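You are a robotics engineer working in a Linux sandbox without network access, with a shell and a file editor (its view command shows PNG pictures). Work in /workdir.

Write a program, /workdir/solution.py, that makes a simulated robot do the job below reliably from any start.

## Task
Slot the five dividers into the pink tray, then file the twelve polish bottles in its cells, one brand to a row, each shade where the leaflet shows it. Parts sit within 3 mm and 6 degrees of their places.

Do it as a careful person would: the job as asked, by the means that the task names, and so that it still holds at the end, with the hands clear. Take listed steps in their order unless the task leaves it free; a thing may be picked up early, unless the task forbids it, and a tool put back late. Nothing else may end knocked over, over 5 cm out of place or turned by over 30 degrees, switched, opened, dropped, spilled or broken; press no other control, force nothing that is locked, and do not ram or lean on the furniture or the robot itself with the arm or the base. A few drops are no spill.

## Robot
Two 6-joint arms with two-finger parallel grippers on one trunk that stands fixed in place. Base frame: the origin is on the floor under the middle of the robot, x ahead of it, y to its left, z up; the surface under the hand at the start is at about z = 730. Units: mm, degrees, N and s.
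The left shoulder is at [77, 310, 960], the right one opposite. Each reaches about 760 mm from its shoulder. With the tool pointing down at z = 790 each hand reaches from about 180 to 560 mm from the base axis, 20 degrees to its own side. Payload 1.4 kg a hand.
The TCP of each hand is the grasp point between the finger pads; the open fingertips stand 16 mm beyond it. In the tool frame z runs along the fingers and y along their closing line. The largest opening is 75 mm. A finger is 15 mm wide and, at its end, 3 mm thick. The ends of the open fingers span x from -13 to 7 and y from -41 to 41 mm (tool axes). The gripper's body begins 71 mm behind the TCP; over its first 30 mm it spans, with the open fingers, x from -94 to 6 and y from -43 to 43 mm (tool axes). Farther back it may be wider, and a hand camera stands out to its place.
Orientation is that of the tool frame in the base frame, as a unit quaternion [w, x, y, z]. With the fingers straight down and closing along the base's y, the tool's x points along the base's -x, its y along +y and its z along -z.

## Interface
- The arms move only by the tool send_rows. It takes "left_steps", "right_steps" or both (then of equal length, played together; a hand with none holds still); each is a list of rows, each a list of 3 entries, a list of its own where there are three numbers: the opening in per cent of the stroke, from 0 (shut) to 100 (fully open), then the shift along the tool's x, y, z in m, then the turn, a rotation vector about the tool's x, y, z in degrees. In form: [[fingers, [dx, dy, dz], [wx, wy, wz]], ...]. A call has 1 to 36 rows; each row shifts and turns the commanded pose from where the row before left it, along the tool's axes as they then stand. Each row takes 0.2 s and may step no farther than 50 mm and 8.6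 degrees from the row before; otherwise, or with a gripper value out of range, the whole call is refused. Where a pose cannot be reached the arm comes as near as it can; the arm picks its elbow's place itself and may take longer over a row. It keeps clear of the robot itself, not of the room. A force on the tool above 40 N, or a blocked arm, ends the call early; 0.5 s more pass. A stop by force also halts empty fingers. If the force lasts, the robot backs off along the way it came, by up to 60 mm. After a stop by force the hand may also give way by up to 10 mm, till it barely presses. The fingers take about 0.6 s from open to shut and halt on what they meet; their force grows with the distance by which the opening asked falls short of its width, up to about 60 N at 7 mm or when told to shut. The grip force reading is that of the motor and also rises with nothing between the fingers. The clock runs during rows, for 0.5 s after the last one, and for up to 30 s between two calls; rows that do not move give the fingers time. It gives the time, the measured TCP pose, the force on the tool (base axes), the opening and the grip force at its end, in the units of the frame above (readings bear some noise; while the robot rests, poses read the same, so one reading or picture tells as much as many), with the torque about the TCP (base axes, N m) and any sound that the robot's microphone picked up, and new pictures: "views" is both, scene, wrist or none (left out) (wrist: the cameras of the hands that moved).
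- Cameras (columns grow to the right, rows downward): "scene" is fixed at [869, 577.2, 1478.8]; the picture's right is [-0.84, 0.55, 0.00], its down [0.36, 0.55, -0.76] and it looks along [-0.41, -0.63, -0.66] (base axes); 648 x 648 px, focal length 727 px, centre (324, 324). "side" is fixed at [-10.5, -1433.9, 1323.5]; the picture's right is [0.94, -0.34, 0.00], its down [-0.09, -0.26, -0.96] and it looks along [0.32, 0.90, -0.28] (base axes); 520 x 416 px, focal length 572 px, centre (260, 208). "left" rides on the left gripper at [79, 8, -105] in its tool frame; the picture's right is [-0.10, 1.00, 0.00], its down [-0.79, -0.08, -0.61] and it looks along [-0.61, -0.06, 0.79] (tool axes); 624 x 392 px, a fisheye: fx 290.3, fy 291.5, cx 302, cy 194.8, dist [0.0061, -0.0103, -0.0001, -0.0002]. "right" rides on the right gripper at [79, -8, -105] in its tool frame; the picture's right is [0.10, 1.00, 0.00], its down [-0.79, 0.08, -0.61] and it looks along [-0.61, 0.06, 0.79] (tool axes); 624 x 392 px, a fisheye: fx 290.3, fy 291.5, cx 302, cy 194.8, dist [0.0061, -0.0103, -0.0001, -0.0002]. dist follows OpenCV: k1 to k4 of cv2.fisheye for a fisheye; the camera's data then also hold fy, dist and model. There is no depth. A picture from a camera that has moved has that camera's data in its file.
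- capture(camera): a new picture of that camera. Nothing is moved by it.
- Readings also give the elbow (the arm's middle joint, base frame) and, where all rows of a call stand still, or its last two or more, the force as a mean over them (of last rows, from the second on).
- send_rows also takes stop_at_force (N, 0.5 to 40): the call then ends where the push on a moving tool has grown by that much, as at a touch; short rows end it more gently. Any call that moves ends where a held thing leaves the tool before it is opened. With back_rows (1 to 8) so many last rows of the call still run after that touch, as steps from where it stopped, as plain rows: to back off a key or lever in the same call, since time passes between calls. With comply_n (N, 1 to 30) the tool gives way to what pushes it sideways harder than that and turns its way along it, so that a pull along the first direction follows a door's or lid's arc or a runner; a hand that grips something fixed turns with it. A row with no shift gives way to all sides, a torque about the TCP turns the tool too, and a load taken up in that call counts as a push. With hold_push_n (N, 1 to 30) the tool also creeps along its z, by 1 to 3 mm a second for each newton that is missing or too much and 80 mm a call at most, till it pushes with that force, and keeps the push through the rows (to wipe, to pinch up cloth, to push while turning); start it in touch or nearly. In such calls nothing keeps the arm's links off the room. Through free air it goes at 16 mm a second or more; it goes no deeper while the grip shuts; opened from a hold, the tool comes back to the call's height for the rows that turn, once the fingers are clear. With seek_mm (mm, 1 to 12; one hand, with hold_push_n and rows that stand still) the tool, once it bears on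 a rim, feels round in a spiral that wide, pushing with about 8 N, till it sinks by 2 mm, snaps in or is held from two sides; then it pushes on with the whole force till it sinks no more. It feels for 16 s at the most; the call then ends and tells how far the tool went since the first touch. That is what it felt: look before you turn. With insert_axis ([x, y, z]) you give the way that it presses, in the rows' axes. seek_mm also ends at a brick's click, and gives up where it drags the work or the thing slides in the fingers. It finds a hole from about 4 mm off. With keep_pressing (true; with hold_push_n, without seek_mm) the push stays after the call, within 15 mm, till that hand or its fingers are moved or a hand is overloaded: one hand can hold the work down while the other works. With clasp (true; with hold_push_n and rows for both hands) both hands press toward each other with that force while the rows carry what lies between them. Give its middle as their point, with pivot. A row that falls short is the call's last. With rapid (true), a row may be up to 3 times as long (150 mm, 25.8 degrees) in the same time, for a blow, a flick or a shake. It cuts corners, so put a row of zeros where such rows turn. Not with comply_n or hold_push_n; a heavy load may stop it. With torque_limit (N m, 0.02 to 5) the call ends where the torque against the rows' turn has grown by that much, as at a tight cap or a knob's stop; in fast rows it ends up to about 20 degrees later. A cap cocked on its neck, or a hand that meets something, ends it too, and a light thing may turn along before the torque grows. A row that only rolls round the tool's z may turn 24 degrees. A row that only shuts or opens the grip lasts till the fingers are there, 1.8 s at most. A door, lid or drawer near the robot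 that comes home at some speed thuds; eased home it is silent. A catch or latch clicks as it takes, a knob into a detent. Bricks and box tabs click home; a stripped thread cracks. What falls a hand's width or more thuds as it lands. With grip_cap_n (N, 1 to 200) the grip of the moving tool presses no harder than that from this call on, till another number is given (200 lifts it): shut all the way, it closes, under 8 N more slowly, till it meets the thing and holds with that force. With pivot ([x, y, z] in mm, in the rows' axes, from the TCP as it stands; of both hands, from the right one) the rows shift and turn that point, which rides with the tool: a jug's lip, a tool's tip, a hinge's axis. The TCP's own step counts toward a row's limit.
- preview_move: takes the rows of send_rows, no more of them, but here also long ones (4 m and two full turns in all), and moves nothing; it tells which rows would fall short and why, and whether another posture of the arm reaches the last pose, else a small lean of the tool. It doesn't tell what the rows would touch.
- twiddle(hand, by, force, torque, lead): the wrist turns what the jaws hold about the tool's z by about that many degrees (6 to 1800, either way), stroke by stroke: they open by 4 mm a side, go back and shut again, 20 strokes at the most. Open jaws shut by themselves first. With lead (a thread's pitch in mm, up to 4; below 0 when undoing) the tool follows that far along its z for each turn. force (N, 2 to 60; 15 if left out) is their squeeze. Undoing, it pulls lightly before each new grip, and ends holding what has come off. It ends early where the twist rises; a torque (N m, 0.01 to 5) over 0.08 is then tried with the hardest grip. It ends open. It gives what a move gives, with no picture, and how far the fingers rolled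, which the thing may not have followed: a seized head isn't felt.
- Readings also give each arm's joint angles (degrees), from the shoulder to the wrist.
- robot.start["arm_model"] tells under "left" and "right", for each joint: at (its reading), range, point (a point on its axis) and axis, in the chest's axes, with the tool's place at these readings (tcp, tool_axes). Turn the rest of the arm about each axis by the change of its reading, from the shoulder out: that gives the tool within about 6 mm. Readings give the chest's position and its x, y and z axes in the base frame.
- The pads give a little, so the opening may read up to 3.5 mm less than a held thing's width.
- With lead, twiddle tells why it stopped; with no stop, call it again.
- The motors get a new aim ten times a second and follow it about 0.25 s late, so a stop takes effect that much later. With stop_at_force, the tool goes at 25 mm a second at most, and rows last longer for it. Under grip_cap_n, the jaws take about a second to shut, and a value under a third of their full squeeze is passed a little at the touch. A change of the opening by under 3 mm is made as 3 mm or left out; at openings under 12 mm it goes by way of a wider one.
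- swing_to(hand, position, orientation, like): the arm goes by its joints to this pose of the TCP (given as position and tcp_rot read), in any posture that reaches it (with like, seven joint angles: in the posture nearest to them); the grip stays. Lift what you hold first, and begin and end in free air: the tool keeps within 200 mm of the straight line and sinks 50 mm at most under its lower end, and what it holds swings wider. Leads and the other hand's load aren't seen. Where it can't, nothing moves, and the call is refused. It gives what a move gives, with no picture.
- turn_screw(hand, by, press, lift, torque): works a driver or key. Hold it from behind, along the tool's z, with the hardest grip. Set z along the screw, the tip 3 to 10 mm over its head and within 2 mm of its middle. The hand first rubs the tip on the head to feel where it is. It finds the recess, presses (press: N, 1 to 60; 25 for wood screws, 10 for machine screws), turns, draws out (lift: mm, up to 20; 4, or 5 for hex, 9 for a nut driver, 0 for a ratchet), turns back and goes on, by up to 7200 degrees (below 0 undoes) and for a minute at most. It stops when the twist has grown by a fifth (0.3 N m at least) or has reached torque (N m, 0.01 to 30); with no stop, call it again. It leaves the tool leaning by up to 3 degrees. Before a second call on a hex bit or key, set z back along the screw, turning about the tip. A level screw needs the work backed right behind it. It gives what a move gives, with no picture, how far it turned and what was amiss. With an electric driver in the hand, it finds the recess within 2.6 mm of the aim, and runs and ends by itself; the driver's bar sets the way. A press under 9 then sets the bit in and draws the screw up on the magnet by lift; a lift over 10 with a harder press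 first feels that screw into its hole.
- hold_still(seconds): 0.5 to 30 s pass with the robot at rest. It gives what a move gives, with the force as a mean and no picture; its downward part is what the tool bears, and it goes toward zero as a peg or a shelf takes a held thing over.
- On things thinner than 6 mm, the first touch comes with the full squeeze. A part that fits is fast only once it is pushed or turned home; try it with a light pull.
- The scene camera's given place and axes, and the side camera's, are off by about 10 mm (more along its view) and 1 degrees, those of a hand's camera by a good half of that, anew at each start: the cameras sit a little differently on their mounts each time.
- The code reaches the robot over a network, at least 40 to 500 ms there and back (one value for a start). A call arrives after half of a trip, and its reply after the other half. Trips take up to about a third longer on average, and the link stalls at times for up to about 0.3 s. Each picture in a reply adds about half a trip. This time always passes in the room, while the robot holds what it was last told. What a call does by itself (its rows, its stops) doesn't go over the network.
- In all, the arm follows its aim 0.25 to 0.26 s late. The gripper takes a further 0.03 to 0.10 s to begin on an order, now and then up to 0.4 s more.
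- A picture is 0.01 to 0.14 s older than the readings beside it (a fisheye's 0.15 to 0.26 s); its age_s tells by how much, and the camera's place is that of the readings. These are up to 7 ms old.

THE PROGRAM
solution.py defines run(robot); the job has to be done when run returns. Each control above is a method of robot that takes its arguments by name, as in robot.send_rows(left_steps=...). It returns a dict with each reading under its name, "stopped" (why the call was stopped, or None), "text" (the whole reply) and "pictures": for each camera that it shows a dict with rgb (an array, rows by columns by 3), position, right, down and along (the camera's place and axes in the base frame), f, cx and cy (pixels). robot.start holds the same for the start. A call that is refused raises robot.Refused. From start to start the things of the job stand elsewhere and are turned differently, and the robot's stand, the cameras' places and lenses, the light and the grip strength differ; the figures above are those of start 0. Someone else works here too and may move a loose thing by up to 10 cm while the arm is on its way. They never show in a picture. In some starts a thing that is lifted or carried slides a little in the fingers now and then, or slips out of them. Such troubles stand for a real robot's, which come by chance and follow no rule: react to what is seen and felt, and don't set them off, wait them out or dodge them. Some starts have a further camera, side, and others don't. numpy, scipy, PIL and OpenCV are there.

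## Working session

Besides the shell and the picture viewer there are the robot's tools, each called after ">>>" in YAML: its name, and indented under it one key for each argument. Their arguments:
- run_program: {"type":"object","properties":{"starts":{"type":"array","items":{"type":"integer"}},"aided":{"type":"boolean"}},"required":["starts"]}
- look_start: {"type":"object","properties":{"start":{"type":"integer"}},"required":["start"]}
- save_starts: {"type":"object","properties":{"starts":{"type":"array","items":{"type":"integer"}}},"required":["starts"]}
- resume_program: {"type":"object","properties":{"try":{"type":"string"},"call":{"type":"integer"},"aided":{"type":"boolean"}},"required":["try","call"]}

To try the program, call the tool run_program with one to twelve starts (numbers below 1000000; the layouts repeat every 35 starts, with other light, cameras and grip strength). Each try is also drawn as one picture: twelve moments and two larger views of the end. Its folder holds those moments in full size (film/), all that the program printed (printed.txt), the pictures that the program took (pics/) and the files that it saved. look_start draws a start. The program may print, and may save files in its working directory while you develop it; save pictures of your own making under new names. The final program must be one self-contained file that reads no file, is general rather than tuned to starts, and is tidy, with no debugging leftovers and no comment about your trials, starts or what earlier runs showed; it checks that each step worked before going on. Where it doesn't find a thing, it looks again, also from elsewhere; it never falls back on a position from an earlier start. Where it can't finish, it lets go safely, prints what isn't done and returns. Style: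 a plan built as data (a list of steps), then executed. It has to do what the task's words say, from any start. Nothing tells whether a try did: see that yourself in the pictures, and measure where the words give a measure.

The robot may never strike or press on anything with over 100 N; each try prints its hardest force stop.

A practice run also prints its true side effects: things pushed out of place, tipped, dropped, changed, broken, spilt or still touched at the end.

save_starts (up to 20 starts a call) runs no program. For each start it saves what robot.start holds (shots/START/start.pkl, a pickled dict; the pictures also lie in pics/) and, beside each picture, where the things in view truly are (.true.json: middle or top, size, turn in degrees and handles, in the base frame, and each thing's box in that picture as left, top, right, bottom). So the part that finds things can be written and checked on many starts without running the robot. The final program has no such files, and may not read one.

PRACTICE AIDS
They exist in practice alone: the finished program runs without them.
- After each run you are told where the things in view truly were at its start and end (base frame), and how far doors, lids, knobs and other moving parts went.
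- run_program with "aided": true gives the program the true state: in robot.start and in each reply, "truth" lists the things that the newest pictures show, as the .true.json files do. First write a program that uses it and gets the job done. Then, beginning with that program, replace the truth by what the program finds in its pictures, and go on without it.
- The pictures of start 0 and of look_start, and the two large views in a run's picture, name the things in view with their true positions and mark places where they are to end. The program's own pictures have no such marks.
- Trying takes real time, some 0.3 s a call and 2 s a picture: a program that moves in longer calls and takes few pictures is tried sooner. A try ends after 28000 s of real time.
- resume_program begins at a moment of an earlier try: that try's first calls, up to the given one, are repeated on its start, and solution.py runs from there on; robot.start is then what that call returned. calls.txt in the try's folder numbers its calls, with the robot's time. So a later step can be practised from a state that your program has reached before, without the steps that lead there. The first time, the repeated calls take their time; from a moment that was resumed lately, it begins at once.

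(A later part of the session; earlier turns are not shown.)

View /workdir/v/a.png

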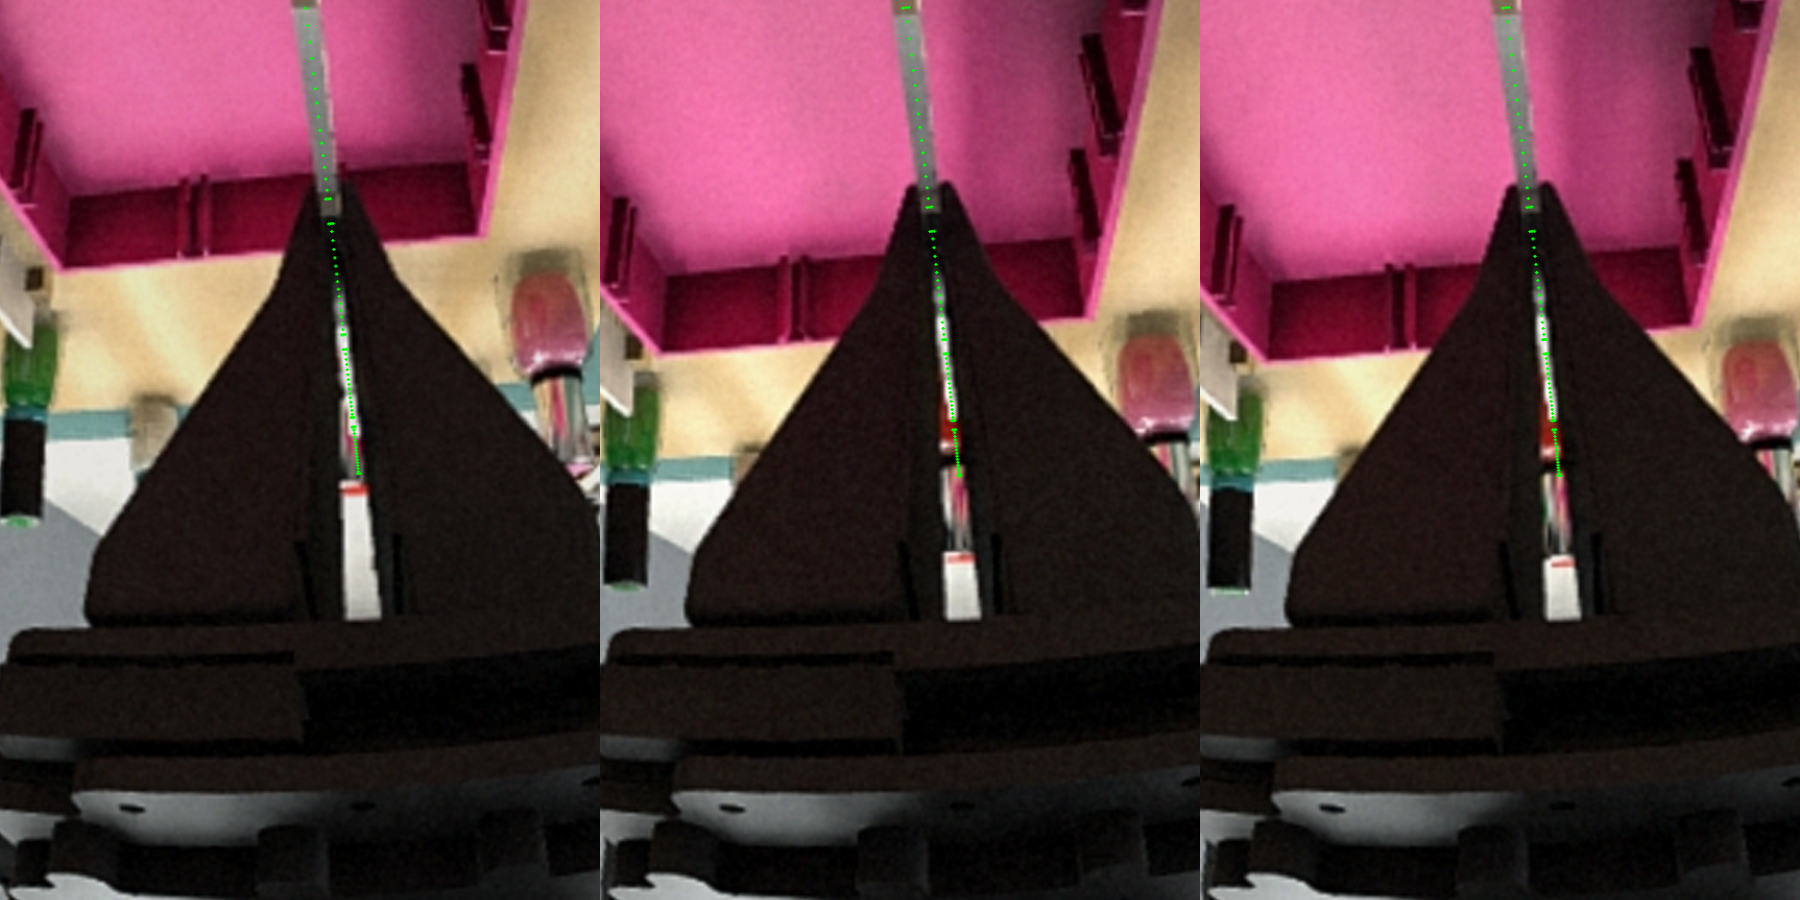

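```bash
cd /workdir && wc -l src/*.py && cat src/o_worker.py
```

```text
   180 src/a_geometry.py
   160 src/b_view.py
   115 src/c_board.py
    82 src/d_hand.py
   166 src/e_arm.py
   134 src/f_table.py
    49 src/g_solids.py
   100 src/h_things.py
    98 src/i_divider.py
   250 src/j_bottle.py
    76 src/k_leaflet.py
   111 src/l_search.py
   147 src/m_space.py
   182 src/n_scene.py
   398 src/o_worker.py
  2248 total
# ------------------------------------------------------------------ working

TOUR = (((-70, -70), 75, 290, 5), ((-60, -190), 10, 360, 5), ((20, -330), -35, 300, 10),
        ((190, -250), -10, 330, 15), ((140, -30), 45, 300, 15), ((270, -90), 0, 320, 30))
OTHER_TOUR = (((-150, -120), 30, 260, 0), ((-110, -300), -20, 260, 0), ((60, -400), -60, 260, 10), ((230, -300), -40, 260, 25),
              ((210, -130), 20, 240, 30), ((60, -20), 15, 240, 10))


class Worker:
    """Looks at the table and moves things on it, one arm at a time."""

    def __init__(self, robot):
        self.robot, self.table = robot, Table(robot)
        self.arms = [Arm(robot, name) for name in SIDES]
        self.scene = self.busy = self.held = self.hold = None

    # ---- getting about

    def travel(self, arm, q, opening, solids, load=()):
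        if self.busy not in (None, arm):
            self.park(solids)
        self.busy = arm
        stations = route(arm, q, opening, solids, load)
        if stations is None:
            raise Mishap(f'the {arm.name} arm has no free way')
        if opening != arm.opening and np.any(stations[0] != arm.link):
            arm.swing([stations.pop(0)])
        arm.swing(stations, opening)

    def park(self, solids):
        if self.busy:
            self.travel(self.busy, rest_joints(self.busy), self.busy.opening, solids)
            self.busy = None

    @contextmanager
    def carefully(self):
        """After a mishap, raise a hand that was stopped and set anew what its rows count from."""
        try:
            yield
        except Mishap as mishap:
            print('Trouble:', mishap)
            tripped(self,mishap) #DBG
            for arm in self.arms:
                if arm.adrift:
                    with suppress(Mishap):
                        arm.glide(raised(arm.pose, HOVER), pace=8)
                    with suppress(Mishap):
                        arm.jump(np.clip(arm.q, SAFE_LOW, SAFE_HIGH))

    # ---- looking

    def look(self, arm):
        self.table.ridges = self.scene.ridges(self.held)
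        view = self.table.look(arm)
        self.remember([view])
        log('look',arm.name,'b%.2f t%.2f'%(view.match['board'].share,view.match['tray'].share),'trim',difference(arm.pose,arm.pose_at(arm.link)),'tray',difference(self.table.tray,self.table.board)[[0,1,5]]) #DBG
        return view

    def remember(self, views):
        self.scene.follow_tray()
        for thing in self.scene.things:
            if thing.pose is not None and thing is not self.held:
                thing.views = closest(thing.views + [view for view in views if view.placed], thing.middle, 8)

    def tour(self, stops):
        """Views from high over the table, by both arms; a stop is a point on the board and how to look at it."""
        board, views = self.table.board, []
        unknown = [block([-900, -900, -100], [900, 900, 94]).placed(board), block([230, -900, 0], [900, 900, 300]).placed(board)]
        for arm in sorted(self.arms, key=lambda arm: arm is not self.busy):
            pictures = []
            for (x, y), azimuth, distance, tilt in stops:
                q = vantage(arm, apply(board, np.array([x, y * arm.side, 20])), azimuth * arm.side, distance, tilt, unknown)
                if q is not None:
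                    with self.carefully():
                        self.travel(arm, q, STROKE, self.scene.solids() if self.scene else unknown)
                        pictures.append((self.table.capture(arm.name), arm.link))
            if pictures and not arm.errors.records:
                arm.mount = fit_mount([view for view, _ in pictures], arm.mount)
            views += [self.table.place_by_hand(view, arm, q) for view, q in pictures]
        return [view for view in views if view.placed]

    def recognise(self, thing, views, pose=None, closely=False):
        """Fit a thing's pose to views; tells whether they show it there, or too little of that place to deny it."""
        pose = thing.pose if pose is None else pose
        fit = thing.shape.fit_closely if closely else thing.shape.fit
        fitted, match = fit(pose, [self.scene.sight(thing, pose, view) for view in views], self.table)
        log('recognise',thing.name,difference(fitted,pose),'%.2f'%match.share,match.expected) #DBG
        if match.share > 0.25:
            thing.pose = fitted
        return match.share > 0.25 or match.expected < 25

    def confirm(self, thing, views):
        if not self.recognise(thing, views, closely=thing in self.scene.loose_bottles()):
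            thing.missed.append(thing.pose)
            thing.pose = None
            raise Mishap(f'the {thing.name} is not where it was')

    def find_things(self, views):
        """Search fresh views for the things that are missing, and for the loose ones that they don't show where they were."""
        scene, table = self.scene, self.table
        scene.follow_tray()
        for thing in scene.things:
            if thing.pose is None and thing.missed and table.in_tray(thing.missed[-1][:3, 3]):
                self.recognise(thing, closest(views, thing.missed[-1][:3, 3]), thing.missed[-1])
        sought = [thing for thing in scene.things if thing.pose is None
                  or not (table.in_tray(thing.middle) or self.recognise(thing, closest(views, thing.middle)))]
        dividers = [thing for thing in sought if thing in scene.dividers]
        known = [solid for thing in scene.dividers if thing not in sought for solid in thing.solids]
        poses = find_bottles([thing.name for thing in sought if thing not in dividers], views, table, scene.sheet,
                             {thing.name: thing.missed for thing in scene.bottles})
        poses.update(zip([thing.name for thing in dividers], find_dividers(views, table, [thing.shape for thing in dividers], known)))
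        for thing in sought:
            if poses.get(thing.name) is not None:
                thing.pose, thing.views, thing.examined = poses[thing.name], [], False
            log('found',thing.name,None if poses.get(thing.name) is None else (thing.middle,thing.pose[:3,2])) #DBG
        self.remember(views)

    def search(self, thing):
        """Look all over the table for a thing, and again from elsewhere; tells whether it was found."""
        views = []
        for stops in (TOUR, OTHER_TOUR):
            views += self.tour(stops)
            self.find_things(views)
            if thing.pose is not None:
                return True
        return False

    def circle(self, point, swings, distance, tilt, screens=()):
        """Views of a point, by the nearer arm and then by the other, from directions swung aside from the arms' own."""
        solids = self.scene.solids()
        for arm in sorted(self.arms, key=lambda arm: np.linalg.norm(point - shoulder(arm.side)) - 60 * (arm is self.busy)):
            for swing in swings:
                q = vantage(arm, point, bearing(point - shoulder(arm.side)) + swing, distance, tilt, solids, screens)
                if q is not None:
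                    self.travel(arm, q, STROKE, solids)
                    yield self.look(arm)

    def examine(self, thing):
        """Look at a thing from several sides, to tell just how it lies or how its flat faces are turned."""
        views, point = [], apply(thing.pose, LIQUID_HEIGHT * Z)
        for view in self.circle(point, (-50, 0, 50), 170, 15, self.scene.screens(thing)):
            views.append(view)
            if len(views) >= 3:
                self.confirm(thing, views)
                if not self.scene.has_faces(thing):
                    break
                sights = [self.scene.sight(thing, thing.pose, view) for view in thing.views]
                thing.pose, weight = thing.shape.fit_faces(thing.pose, sights)
                log('faces',thing.name,'%.1f'%bearing(thing.pose[:3,0]),'weight %.1f'%weight,len(views)) #DBG
                if weight > 4.5:
                    break
        thing.examined = True

    # ---- handling

    def grasps(self, move):
        return max(0.6, move.grip.width - 5) < move.arm.width < move.grip.width + 4

    def hover(self, move):
        pose = raised(move.thing.pose @ move.grip.taking, HOVER)
        self.travel(move.arm, move.arm.joints_for(pose), move.grip.opening, self.scene.solids())
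        return self.look(move.arm)

    def approach(self, move):
        """Bring the hand over a thing; tells whether it is where the move had been planned for."""
        thing, planned = move.thing, move.thing.pose

        def is_as_planned():
            return np.linalg.norm(difference(thing.pose, planned)) < 5

        view = self.hover(move)
        if thing is self.scene.tray or self.recognise(thing, [view]):
            thing.examined &= is_as_planned() or not is_upright(thing.pose)
        else:
            self.examine(thing)
            if is_as_planned():
                self.hover(move)
        return is_as_planned() and np.isfinite(strain(move.arm.joints_for(thing.pose @ move.grip.taking)))

    def take(self, move):
        thing, arm, grip = move.thing, move.arm, move.grip
        goal = thing.pose @ grip.taking
        thing.tried.append(goal)
        thing.examined = False
        for _ in range(3):
            arm.glide(raised(goal, HOVER / 2), goal, pace=6)
            miss = difference(inverse(goal) @ arm.pose, np.eye(4))
            log('take',thing.name,'miss',miss,'q',arm.q) #DBG
            if np.all(np.abs(miss[:3]) < (3.5, 3, 3)):
                break
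            arm.glide(raised(goal, HOVER), pace=7)
        else:
            raise Mishap(f'the fingers did not get round the {thing.name}')
        self.hold = inverse(grip.holding @ nudged(np.eye(4), miss * [1, 0, 1, 0, 1, 0]))
        arm.set_fingers(0)
        log('width %.1f/%.1f'%(arm.width,grip.width)) #DBG
        if not self.grasps(move):
            self.release(move)
            raise Mishap(f'the fingers missed the {thing.name}')
        self.held, arm.load = thing, thing.shape.weight

    def release(self, move):
        self.held, move.arm.load = None, 0.0
        move.arm.set_fingers(move.grip.opening)
        move.arm.glide(raised(move.arm.pose, HOVER), pace=7)

    def watch(self, arm):
        """Look at the held thing and at what lies below it."""
        view = self.look(arm)
        pose = view.tool @ self.hold
        pose, match = self.held.shape.fit_held(pose, self.scene.sight(self.held, pose, view))
        log('held',difference(inverse(view.tool)@pose@inverse(self.hold),np.eye(4)),'%.2f'%match.share,match.expected,'w %.1f'%arm.width) #DBG
        if match.share > 0.25:
            self.hold = inverse(view.tool) @ pose
        return view

    def way_to(self, move, place):
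        """A function that gives the held thing's stages down to a place; those in the tray go along with it."""
        table, local = self.table, inverse(self.table.tray) @ place
        if table.in_tray(place[:3, 3]):
            return lambda: move.thing.shape.way_in(table.tray @ local, move.grip)
        return lambda: move.thing.shape.way_down(place)

    def miss(self, arm, stage):
        """How far the held thing's ends are from where a stage ends, along the axes of that pose."""
        ends = self.held.shape.ends
        return apply(inverse(stage.poses[-1]) @ arm.pose @ self.hold, ends) - ends

    def bring(self, move, way):
        """Carry the held thing over a place and let it down there, aiming anew from each picture."""
        thing, arm = move.thing, move.arm
        load = [carried(self.hold, solid.balls()) for solid in thing.shape.solids]
        for _ in range(3):
            self.travel(arm, arm.joints_for(way()[0].poses[-1] @ inverse(self.hold)), 0, self.scene.solids(thing), load)
            self.watch(arm)
            log('over',self.miss(arm,way()[0]).ravel()) #DBG
            if np.all(np.abs(self.miss(arm, way()[0])) < way()[0].tolerance):
                break
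        else:
            raise Mishap(f'the {thing.name} could not be brought over its place')
        drift = np.zeros(3)
        for attempt in range(7):
            for k in range(1, len(way())):
                arm.glide(*(way()[k].poses @ shift(-drift) @ inverse(self.hold)), pace=4)
                felt = self.miss(arm, way()[k]).mean(0)
                if way()[k].seen:
                    self.watch(arm)
                miss = self.miss(arm, way()[k])
                log('down',k,miss.ravel(),'felt',felt) #DBG
                if np.linalg.norm(miss / way()[k].tolerance, axis=1).max() > 1 + 0.06 * attempt:
                    drift += way()[k].seen * np.clip(felt / 3, -0.7, 0.7) * [1, 1, 0]
                    break
            else:
                return
            arm.glide(raised(arm.pose, way()[0].poses[-1][2, 3] - (arm.pose @ self.hold)[2, 3]), pace=7)
            if felt[2] > 8 and way()[k].seen:
                break
            if not way()[k].seen:
                self.watch(arm)
        raise Mishap(f'the {thing.name} would not go in')

    def draw_tray(self, move):
        self.take(move)
        move.arm.glide(move.target @ inverse(self.hold), pace=3)
        pose = move.arm.pose @ self.hold
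        self.table.tray = flat_pose(*pose[:2, 3], BOARD_TOP, bearing(pose[:3, 0]))
        self.scene.follow_tray(drawn=True)
        self.release(move)
        self.look(move.arm)

    def carry(self, move):
        """Take a thing to its target, or else put it down to be taken anew, and see how it came to rest."""
        thing, arm = move.thing, move.arm
        way = self.way_to(move, move.target)
        self.take(move)
        for attempt in range(4):
            if attempt >= 2:
                way = self.way_to(move, self.scene.refuge(move))
            with self.carefully():
                if (arm.pose @ self.hold)[2, 3] < thing.pose[2, 3] + HOVER / 2:
                    arm.glide(raised(arm.pose, HOVER), pace=7)
                self.bring(move, way)
                break
            if not self.grasps(move):
                thing.missed.append(thing.pose)
                self.held, thing.pose, arm.load = None, None, 0.0
                raise Mishap(f'the {thing.name} slipped out of the fingers')
        else:
            with suppress(Mishap):
                arm.glide(raised(arm.pose, BOARD_TOP - (arm.pose @ self.hold)[2, 3]), pace=3)
        thing.pose, thing.views = arm.pose @ self.hold, []
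        thing.tried.append(arm.pose)
        self.release(move)
        if not self.recognise(thing, [self.look(arm)]):
            self.examine(thing)

    # ---- the steps of the job; each tells whether it was seen to have worked

    def pursue(self, thing, is_done):
        """Move a thing, and what is in its way, till it is seen to be as it should."""
        for _ in range(14):
            if is_done(thing) or thing.pose is None and not self.search(thing):
                break
            with self.carefully():
                move = self.prepare(thing)
                if move is None:
                    break
                if move.thing is not thing and self.scene.is_unclear(move.thing):
                    self.examine(move.thing)
                elif not is_done(thing):
                    log('MOVE',move.thing.name,move.arm.name,'%.1f'%move.cost,'grip',move.grip.holding[:3,3],move.grip.holding[:3,2],'to',move.target[:3,3],move.target[:3,2]) #DBG
                    if self.approach(move):
                        (self.draw_tray if move.thing is self.scene.tray else self.carry)(move)
        log('DONE' if is_done(thing) else 'FAILED',is_done.__name__,thing.name,thing.pose is not None and np.array(self.scene.misplacement(thing))) #DBG
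        return is_done(thing)

    def prepare(self, thing):
        if self.scene.is_unclear(thing):
            self.examine(thing)
        return self.scene.next_move(thing)

    def stand_up(self, things):
        return all([self.pursue(thing, self.scene.is_standing) for thing in things])

    def put_in_place(self, things):
        return all([self.pursue(thing, self.scene.is_seated) for thing in things])

    def check(self, things):
        """Look at the tray from several sides, and put right what isn't in its place."""
        for _ in range(3):
            views = []
            with self.carefully():
                views += self.circle(self.table.tray[:3, 3] + 60 * Z, (-25, 25), 190, 0)
            for thing in things:
                if thing.pose is not None and self.table.in_tray(thing.middle):
                    with self.carefully():
                        self.confirm(thing, [view for view in views if view.has_tray])
            amiss = [thing for thing in things if not self.scene.is_seated(thing)]
            log('CHECK',[t.name for t in amiss],[v.has_tray for v in views],np.array([self.scene.misplacement(t)[0] for t in things if t.pose is not None]).T) #DBG
            if not amiss or not self.put_in_place(amiss):
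                return not amiss
        return True

    def survey(self):
        """Find the tray, the leaflet and the things; tells whether the leaflet could be read."""
        for arm in sorted(self.arms, key=lambda arm: -arm.side * arm.pose[1, 3]):
            with self.carefully():
                arm.jump(rest_joints(arm))
        if not self.table.locate(View(self.robot.start['pictures']['scene'])):
            self.table.locate(self.table.capture('scene'))
        views = []
        for stops in (TOUR, OTHER_TOUR):
            views += self.tour(stops)
            sheet = LEAFLET.find(views, self.table.board)
            rows = sheet is not None and LEAFLET.read(views, sheet)
            if rows:
                self.scene = Scene(self.table, self.arms, sheet, rows)
                self.find_things(views)
                self.scene.note_feet()
                return True
        return False

    def withdraw(self):
        for _ in range(2):
            with self.carefully():
                self.park(self.scene.solids() if self.scene else [])


@dataclass
class Step:
    """One entry of the plan; the job can't go on after a vital step that failed."""
    action: object
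    things: list
    vital: bool = False


def make_plan(dividers, bottles):
    return [*(Step(Worker.put_in_place, [divider], vital=True) for divider in dividers),
            Step(Worker.check, dividers, vital=True),
            Step(Worker.stand_up, bottles),
            *(Step(Worker.put_in_place, [bottle]) for bottle in bottles),
            Step(Worker.check, bottles)]


def run(robot):
    robot = debug(robot) #DBG
    worker = Worker(robot)
    if worker.survey():
        scene = worker.scene
        for step in make_plan(scene.dividers, scene.bottles):
            if not step.action(worker, step.things) and step.vital:
                break
        left = [thing.name for thing in scene.things if not scene.is_seated(thing)]
        print('Not in place: ' + ', '.join(left) if left else 'All dividers and bottles are in their places.')
    else:
        print('Nothing is done: the leaflet could not be read.')
    worker.withdraw()
    finish(worker) #DBG
```

```bash
cd /workdir && cat src/i_divider.py src/h_things.py
```

```text
# ---------------------------------------------------------------- dividers

PITCH = 41.0


class Divider:
    """A white plate that stands on its edge, its length along its x."""
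    HEIGHT, THICKNESS, NOTCH = 26.0, DIVIDER_THICKNESS, 6.0
    turns, weight, tolerance = (0, 180), 0.0, (2.8, 4)

    def __init__(self, length, slots, notches=()):
        self.length, self.slots = length, slots
        self.solids = [Solid.upright((length / 2, self.THICKNESS / 2), 0, self.HEIGHT)]
        self.ends = grid([-length / 2, length / 2], [0], [0])
        self.feet = [Solid.upright((6, 9), 0, 10, 0, (side * (length / 2 - 15), 0)) for side in (-1, 1)]
        self.middle = self.HEIGHT / 2 * Z
        ends = np.sort(np.r_[-length / 2, length / 2, [x + side * self.NOTCH / 2 for x in notches for side in (-1, 1)]])
        top = ends[:, None] * X + self.HEIGHT * Z
        self.outline = Outline.join([Outline.line(a, b, Y, 'ridge', 2.5) for a, b in zip(top[::2], top[1::2])]
                                    + [Outline.line(p - 0.4 * Y, p + 0.4 * Y, (-1) ** k * X, 'end', 0.25, 0.1)
                                       for k, p in enumerate(top)])

    def grips(self, pose):
        """Pinches on the top edge from which the hand's camera sees the near end; a hand short of room leans aside."""
        from_end, azimuth, tilt, lean = grid([58, 46, 34, 22], [0, 180], np.arange(-20, 41, 5), [0, -3, 3, -6, 6]).T
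        pads = (from_end - self.length / 2)[:, None] * heading(azimuth) + (self.HEIGHT - 7) * Z
        holding = pinch(pads, azimuth, tilt, 7)
        return Grips(shift(pads) @ turn(0, lean) @ shift(-pads) @ holding, holding, np.full(len(pads), self.THICKNESS),
                     (58 - from_end) / 8 + np.abs(tilt - 5) / 15 + np.maximum(tilt - 25, 0) / 5 + np.abs(lean) / 1.5)

    def way_in(self, place, grip):
        """The near end dips into its slot first and nudges the tray along, so that the far end clears the rim."""
        flip, half = turn(2, 180 * (grip.holding[0, 0] > 0)), self.length / 2

        def over(ahead, height, rise):
            return place @ flip @ shift([ahead - half, 0, height]) @ turn(1, -np.degrees(rise / self.length)) @ shift(half * X) @ flip

        return [Stage([over(11, 58, 8)], (14, 14, 14)), Stage([over(4.2, 29, 8)], (2.4, 1.4, 4)),
                Stage([over(-2.6, 17.5, 8), over(-2.6, 13, 4)], (14, 14, 6), False), Stage([over(-1, 0, 0)], (14, 14, 6), False)]

    def way_down(self, place):
        """The way back into the feet that it stood in."""
        return [Stage([raised(place, 44)], (14, 14, 14)), Stage([raised(place, 15)], (6, 1.2, 4)), Stage([place], (14, 14, 4), False)]

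    def fit(self, pose, views, table):
        """The pose that the edges show, and its match; in a slot a divider can only be too high, elsewhere it is level."""
        for slot in (table.tray @ slot @ turn(2, k) for slot in self.slots for k in self.turns):
            if np.abs(apply(pose, self.ends) - apply(slot, self.ends)).max() < 8:
                return refine(self, slot, views, (0.7, 0.7, 3, 0.02, 2, 0.3), (5, 3, 2, 1))
        level = flat_pose(*pose[:2, 3], table.footing(pose[:3, 3]), bearing(pose[:3, 0]))
        return refine(self, level, views, (6, 6, 0.05, 0.02, 0.02, 6), (5, 3, 2, 1))

    def fit_held(self, pose, view):
        return refine(self, pose, [view], (3, 1.5, 0.05, 0.02, 0.02, 1), (4, 2, 1))

    def match_edges(self, view, pose, reach):
        lines = Profiles(view, self.outline.placed(pose), max(reach, 2))
        ridge = lines.white_ridge(self.THICKNESS * view.scale_at(apply(pose, self.outline.points)))
        score = np.where((self.outline.kinds == 'ridge')[:, None], ridge, lines.rise(lines.colours.min(-1)))
        found, pixels = lines.best(score, 12)
        return self.outline.points[found], pixels[found], lines.normals[found], view.shows(lines.pixels).sum()


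LONG = Divider(160.0, [flat_pose(x, 0, TRAY_FLOOR, 90) for x in (PITCH / 2, -PITCH / 2)], (-PITCH, 0, PITCH))
SHORT = Divider(119.0, [flat_pose(0, y, TRAY_FLOOR, 0) for y in (0, PITCH, -PITCH)])


def find_dividers(views, table, shapes, taken):
    """Poses of standing dividers of these shapes, from the white ridges that the views agree on outside the taken solids."""
    steps = np.arange(-330.0, 331)
    plane = table.board @ shift(Divider.HEIGHT * Z)
    points = grid(steps, steps, [0])
    total, weight = np.zeros((2, len(steps), len(steps)), np.float32)
    for view in views:
        ridges = cv2.morphologyEx((view.rgb * view.gain).min(-1), cv2.MORPH_TOPHAT, np.ones((7, 7), np.uint8))
        pixels = view.project(apply(plane, points)).reshape(len(steps), -1, 2)
        total += view.shows(pixels) * np.minimum(view.lookup(ridges, pixels), 50)
        weight += view.shows(pixels)
    free = (box_distance(points, np.eye(4), BOARD_HALF) < -3) & ~table.in_tray(apply(plane, points))
    for solid in taken:
        free &= solid.distance(apply(plane, points)) > 5
    evidence = total / (weight + 0.3) * free.reshape(weight.shape)
    found = []
    for shape in shapes:
        best, length = (-np.inf, None), int(shape.length)
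        for yaw in np.arange(0, 180, 2.0):
            rotation = cv2.getRotationMatrix2D((330, 330), -yaw, 1)
            turned = cv2.blur(cv2.warpAffine(evidence, rotation, evidence.shape), (2, 1))
            on, piece = (cv2.blur(turned, (1, n)) for n in (length, 15))
            within, beyond = ([np.roll(piece, side * (length // 2 + out), 0) for side in (-1, 1)] for out in (-8, 8))
            score = np.minimum(on, 2 * np.minimum(*within)) - sum(beyond) / 4 - np.maximum(np.roll(on, 7, 1), np.roll(on, -7, 1))
            if score.max() > best[0]:
                best = (score.max(), plane @ turn(2, yaw) @ shift(points[score.argmax()] - shape.HEIGHT * Z))
        pose, match = shape.fit(best[1], views, table)
        found.append(pose if match.share > 0.7 else None)
        if match.share > 0.7:
            evidence.ravel()[box_distance(apply(plane, points), pose, np.array([length / 2, 0])) < 6] = 0
    return found
# ------------------------------------------------------------------ things


def is_upright(pose):
    return pose[2, 2] > np.cos(np.radians(20))


@dataclass
class Grips:
    """Ways to hold a thing: the tool's poses in its frame as the fingers shut and once they hold it, the width
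    between the fingers then, and how much wider they come to it."""
    taking: np.ndarray
    holding: np.ndarray
    width: np.ndarray
    cost: np.ndarray
    play: np.ndarray = 13.0

    @property
    def opening(self):
        return self.width + self.play

    def __getitem__(self, which):
        numbers = np.broadcast_arrays(self.width, self.cost, self.play)
        return Grips(self.taking[which], self.holding[which], *(values[which] for values in numbers))


def pinch(points, azimuth, tilt, beyond):
    """Tool poses whose fingertips pass points by so many millimetres."""
    return hand_pose(points, azimuth, tilt) @ shift(np.multiply.outer(beyond - 16, Z))


@dataclass
class Stage:
    """A part of a held thing's way down: poses to pass through, how near the last it must get along its axes, and
    whether a picture has to show that."""
    poses: list
    tolerance: tuple
    seen: bool = True


def way_down(place, tolerance):
    return [Stage([raised(place, 54)], (7, 7, 12)), Stage([raised(place, 38), raised(place, 0.5)], tolerance)]


@dataclass(eq=False)
class Thing:
    """A divider or a bottle. Its frame has its origin under its middle and z up through it.

    It keeps the views that show it best, the poses at which it was looked for in vain, and those of the hands that had it."""
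    name: str
    shape: object
    pose: np.ndarray = None
    place: np.ndarray = None
    views: list = field(default_factory=list)
    missed: list = field(default_factory=list)
    tried: list = field(default_factory=list)
    examined: bool = False

    @property
    def middle(self):
        return apply(self.pose, self.shape.middle)

    @property
    def solids(self):
        return [solid.placed(self.pose) for solid in self.shape.solids]


def closest(views, point, count=6):
    """The views that show a point largest."""
    return sorted((view for view in views if view.shows(view.project(point))), key=lambda view: -view.scale_at(point))[:count]


def best_fit(fits):
    return max(fits, key=lambda fit: fit[1].share)


def refine(shape, pose, views, deviations, reaches, about=None):
    """Fit a shape's pose to its edges in the views, searching so many millimetres wide in turn.

    The deviations tell how far it may be off, along and about the axes of a frame (its own, if none is given).
    Returns the pose and how well it matches."""
    about = pose if about is None else about
    if not views:
        return pose, Match(0, 0)
    within, x = inverse(about) @ pose, np.zeros(6)

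    def moved(x):
        return about @ nudged(np.eye(4), x) @ within

    for reach in reaches:
        guess = moved(x)
        matches = [(view, *shape.match_edges(view, guess, reach * view.scale_at(guess[:3, 3]))) for view in views]

        def residuals(x):
            trial = moved(x)
            return np.concatenate([((view.project(apply(trial, points)) - pixels) * normals).sum(1)
                                   for view, points, pixels, normals, _ in matches])

        x, _, left = solve(residuals, x, loose(deviations), max(0.5, reach / 3), noise=max(1.0, reach / 2), rounds=2)
    return moved(x), Match((np.abs(left) < 1.2).sum(), sum(match[-1] for match in matches))
```

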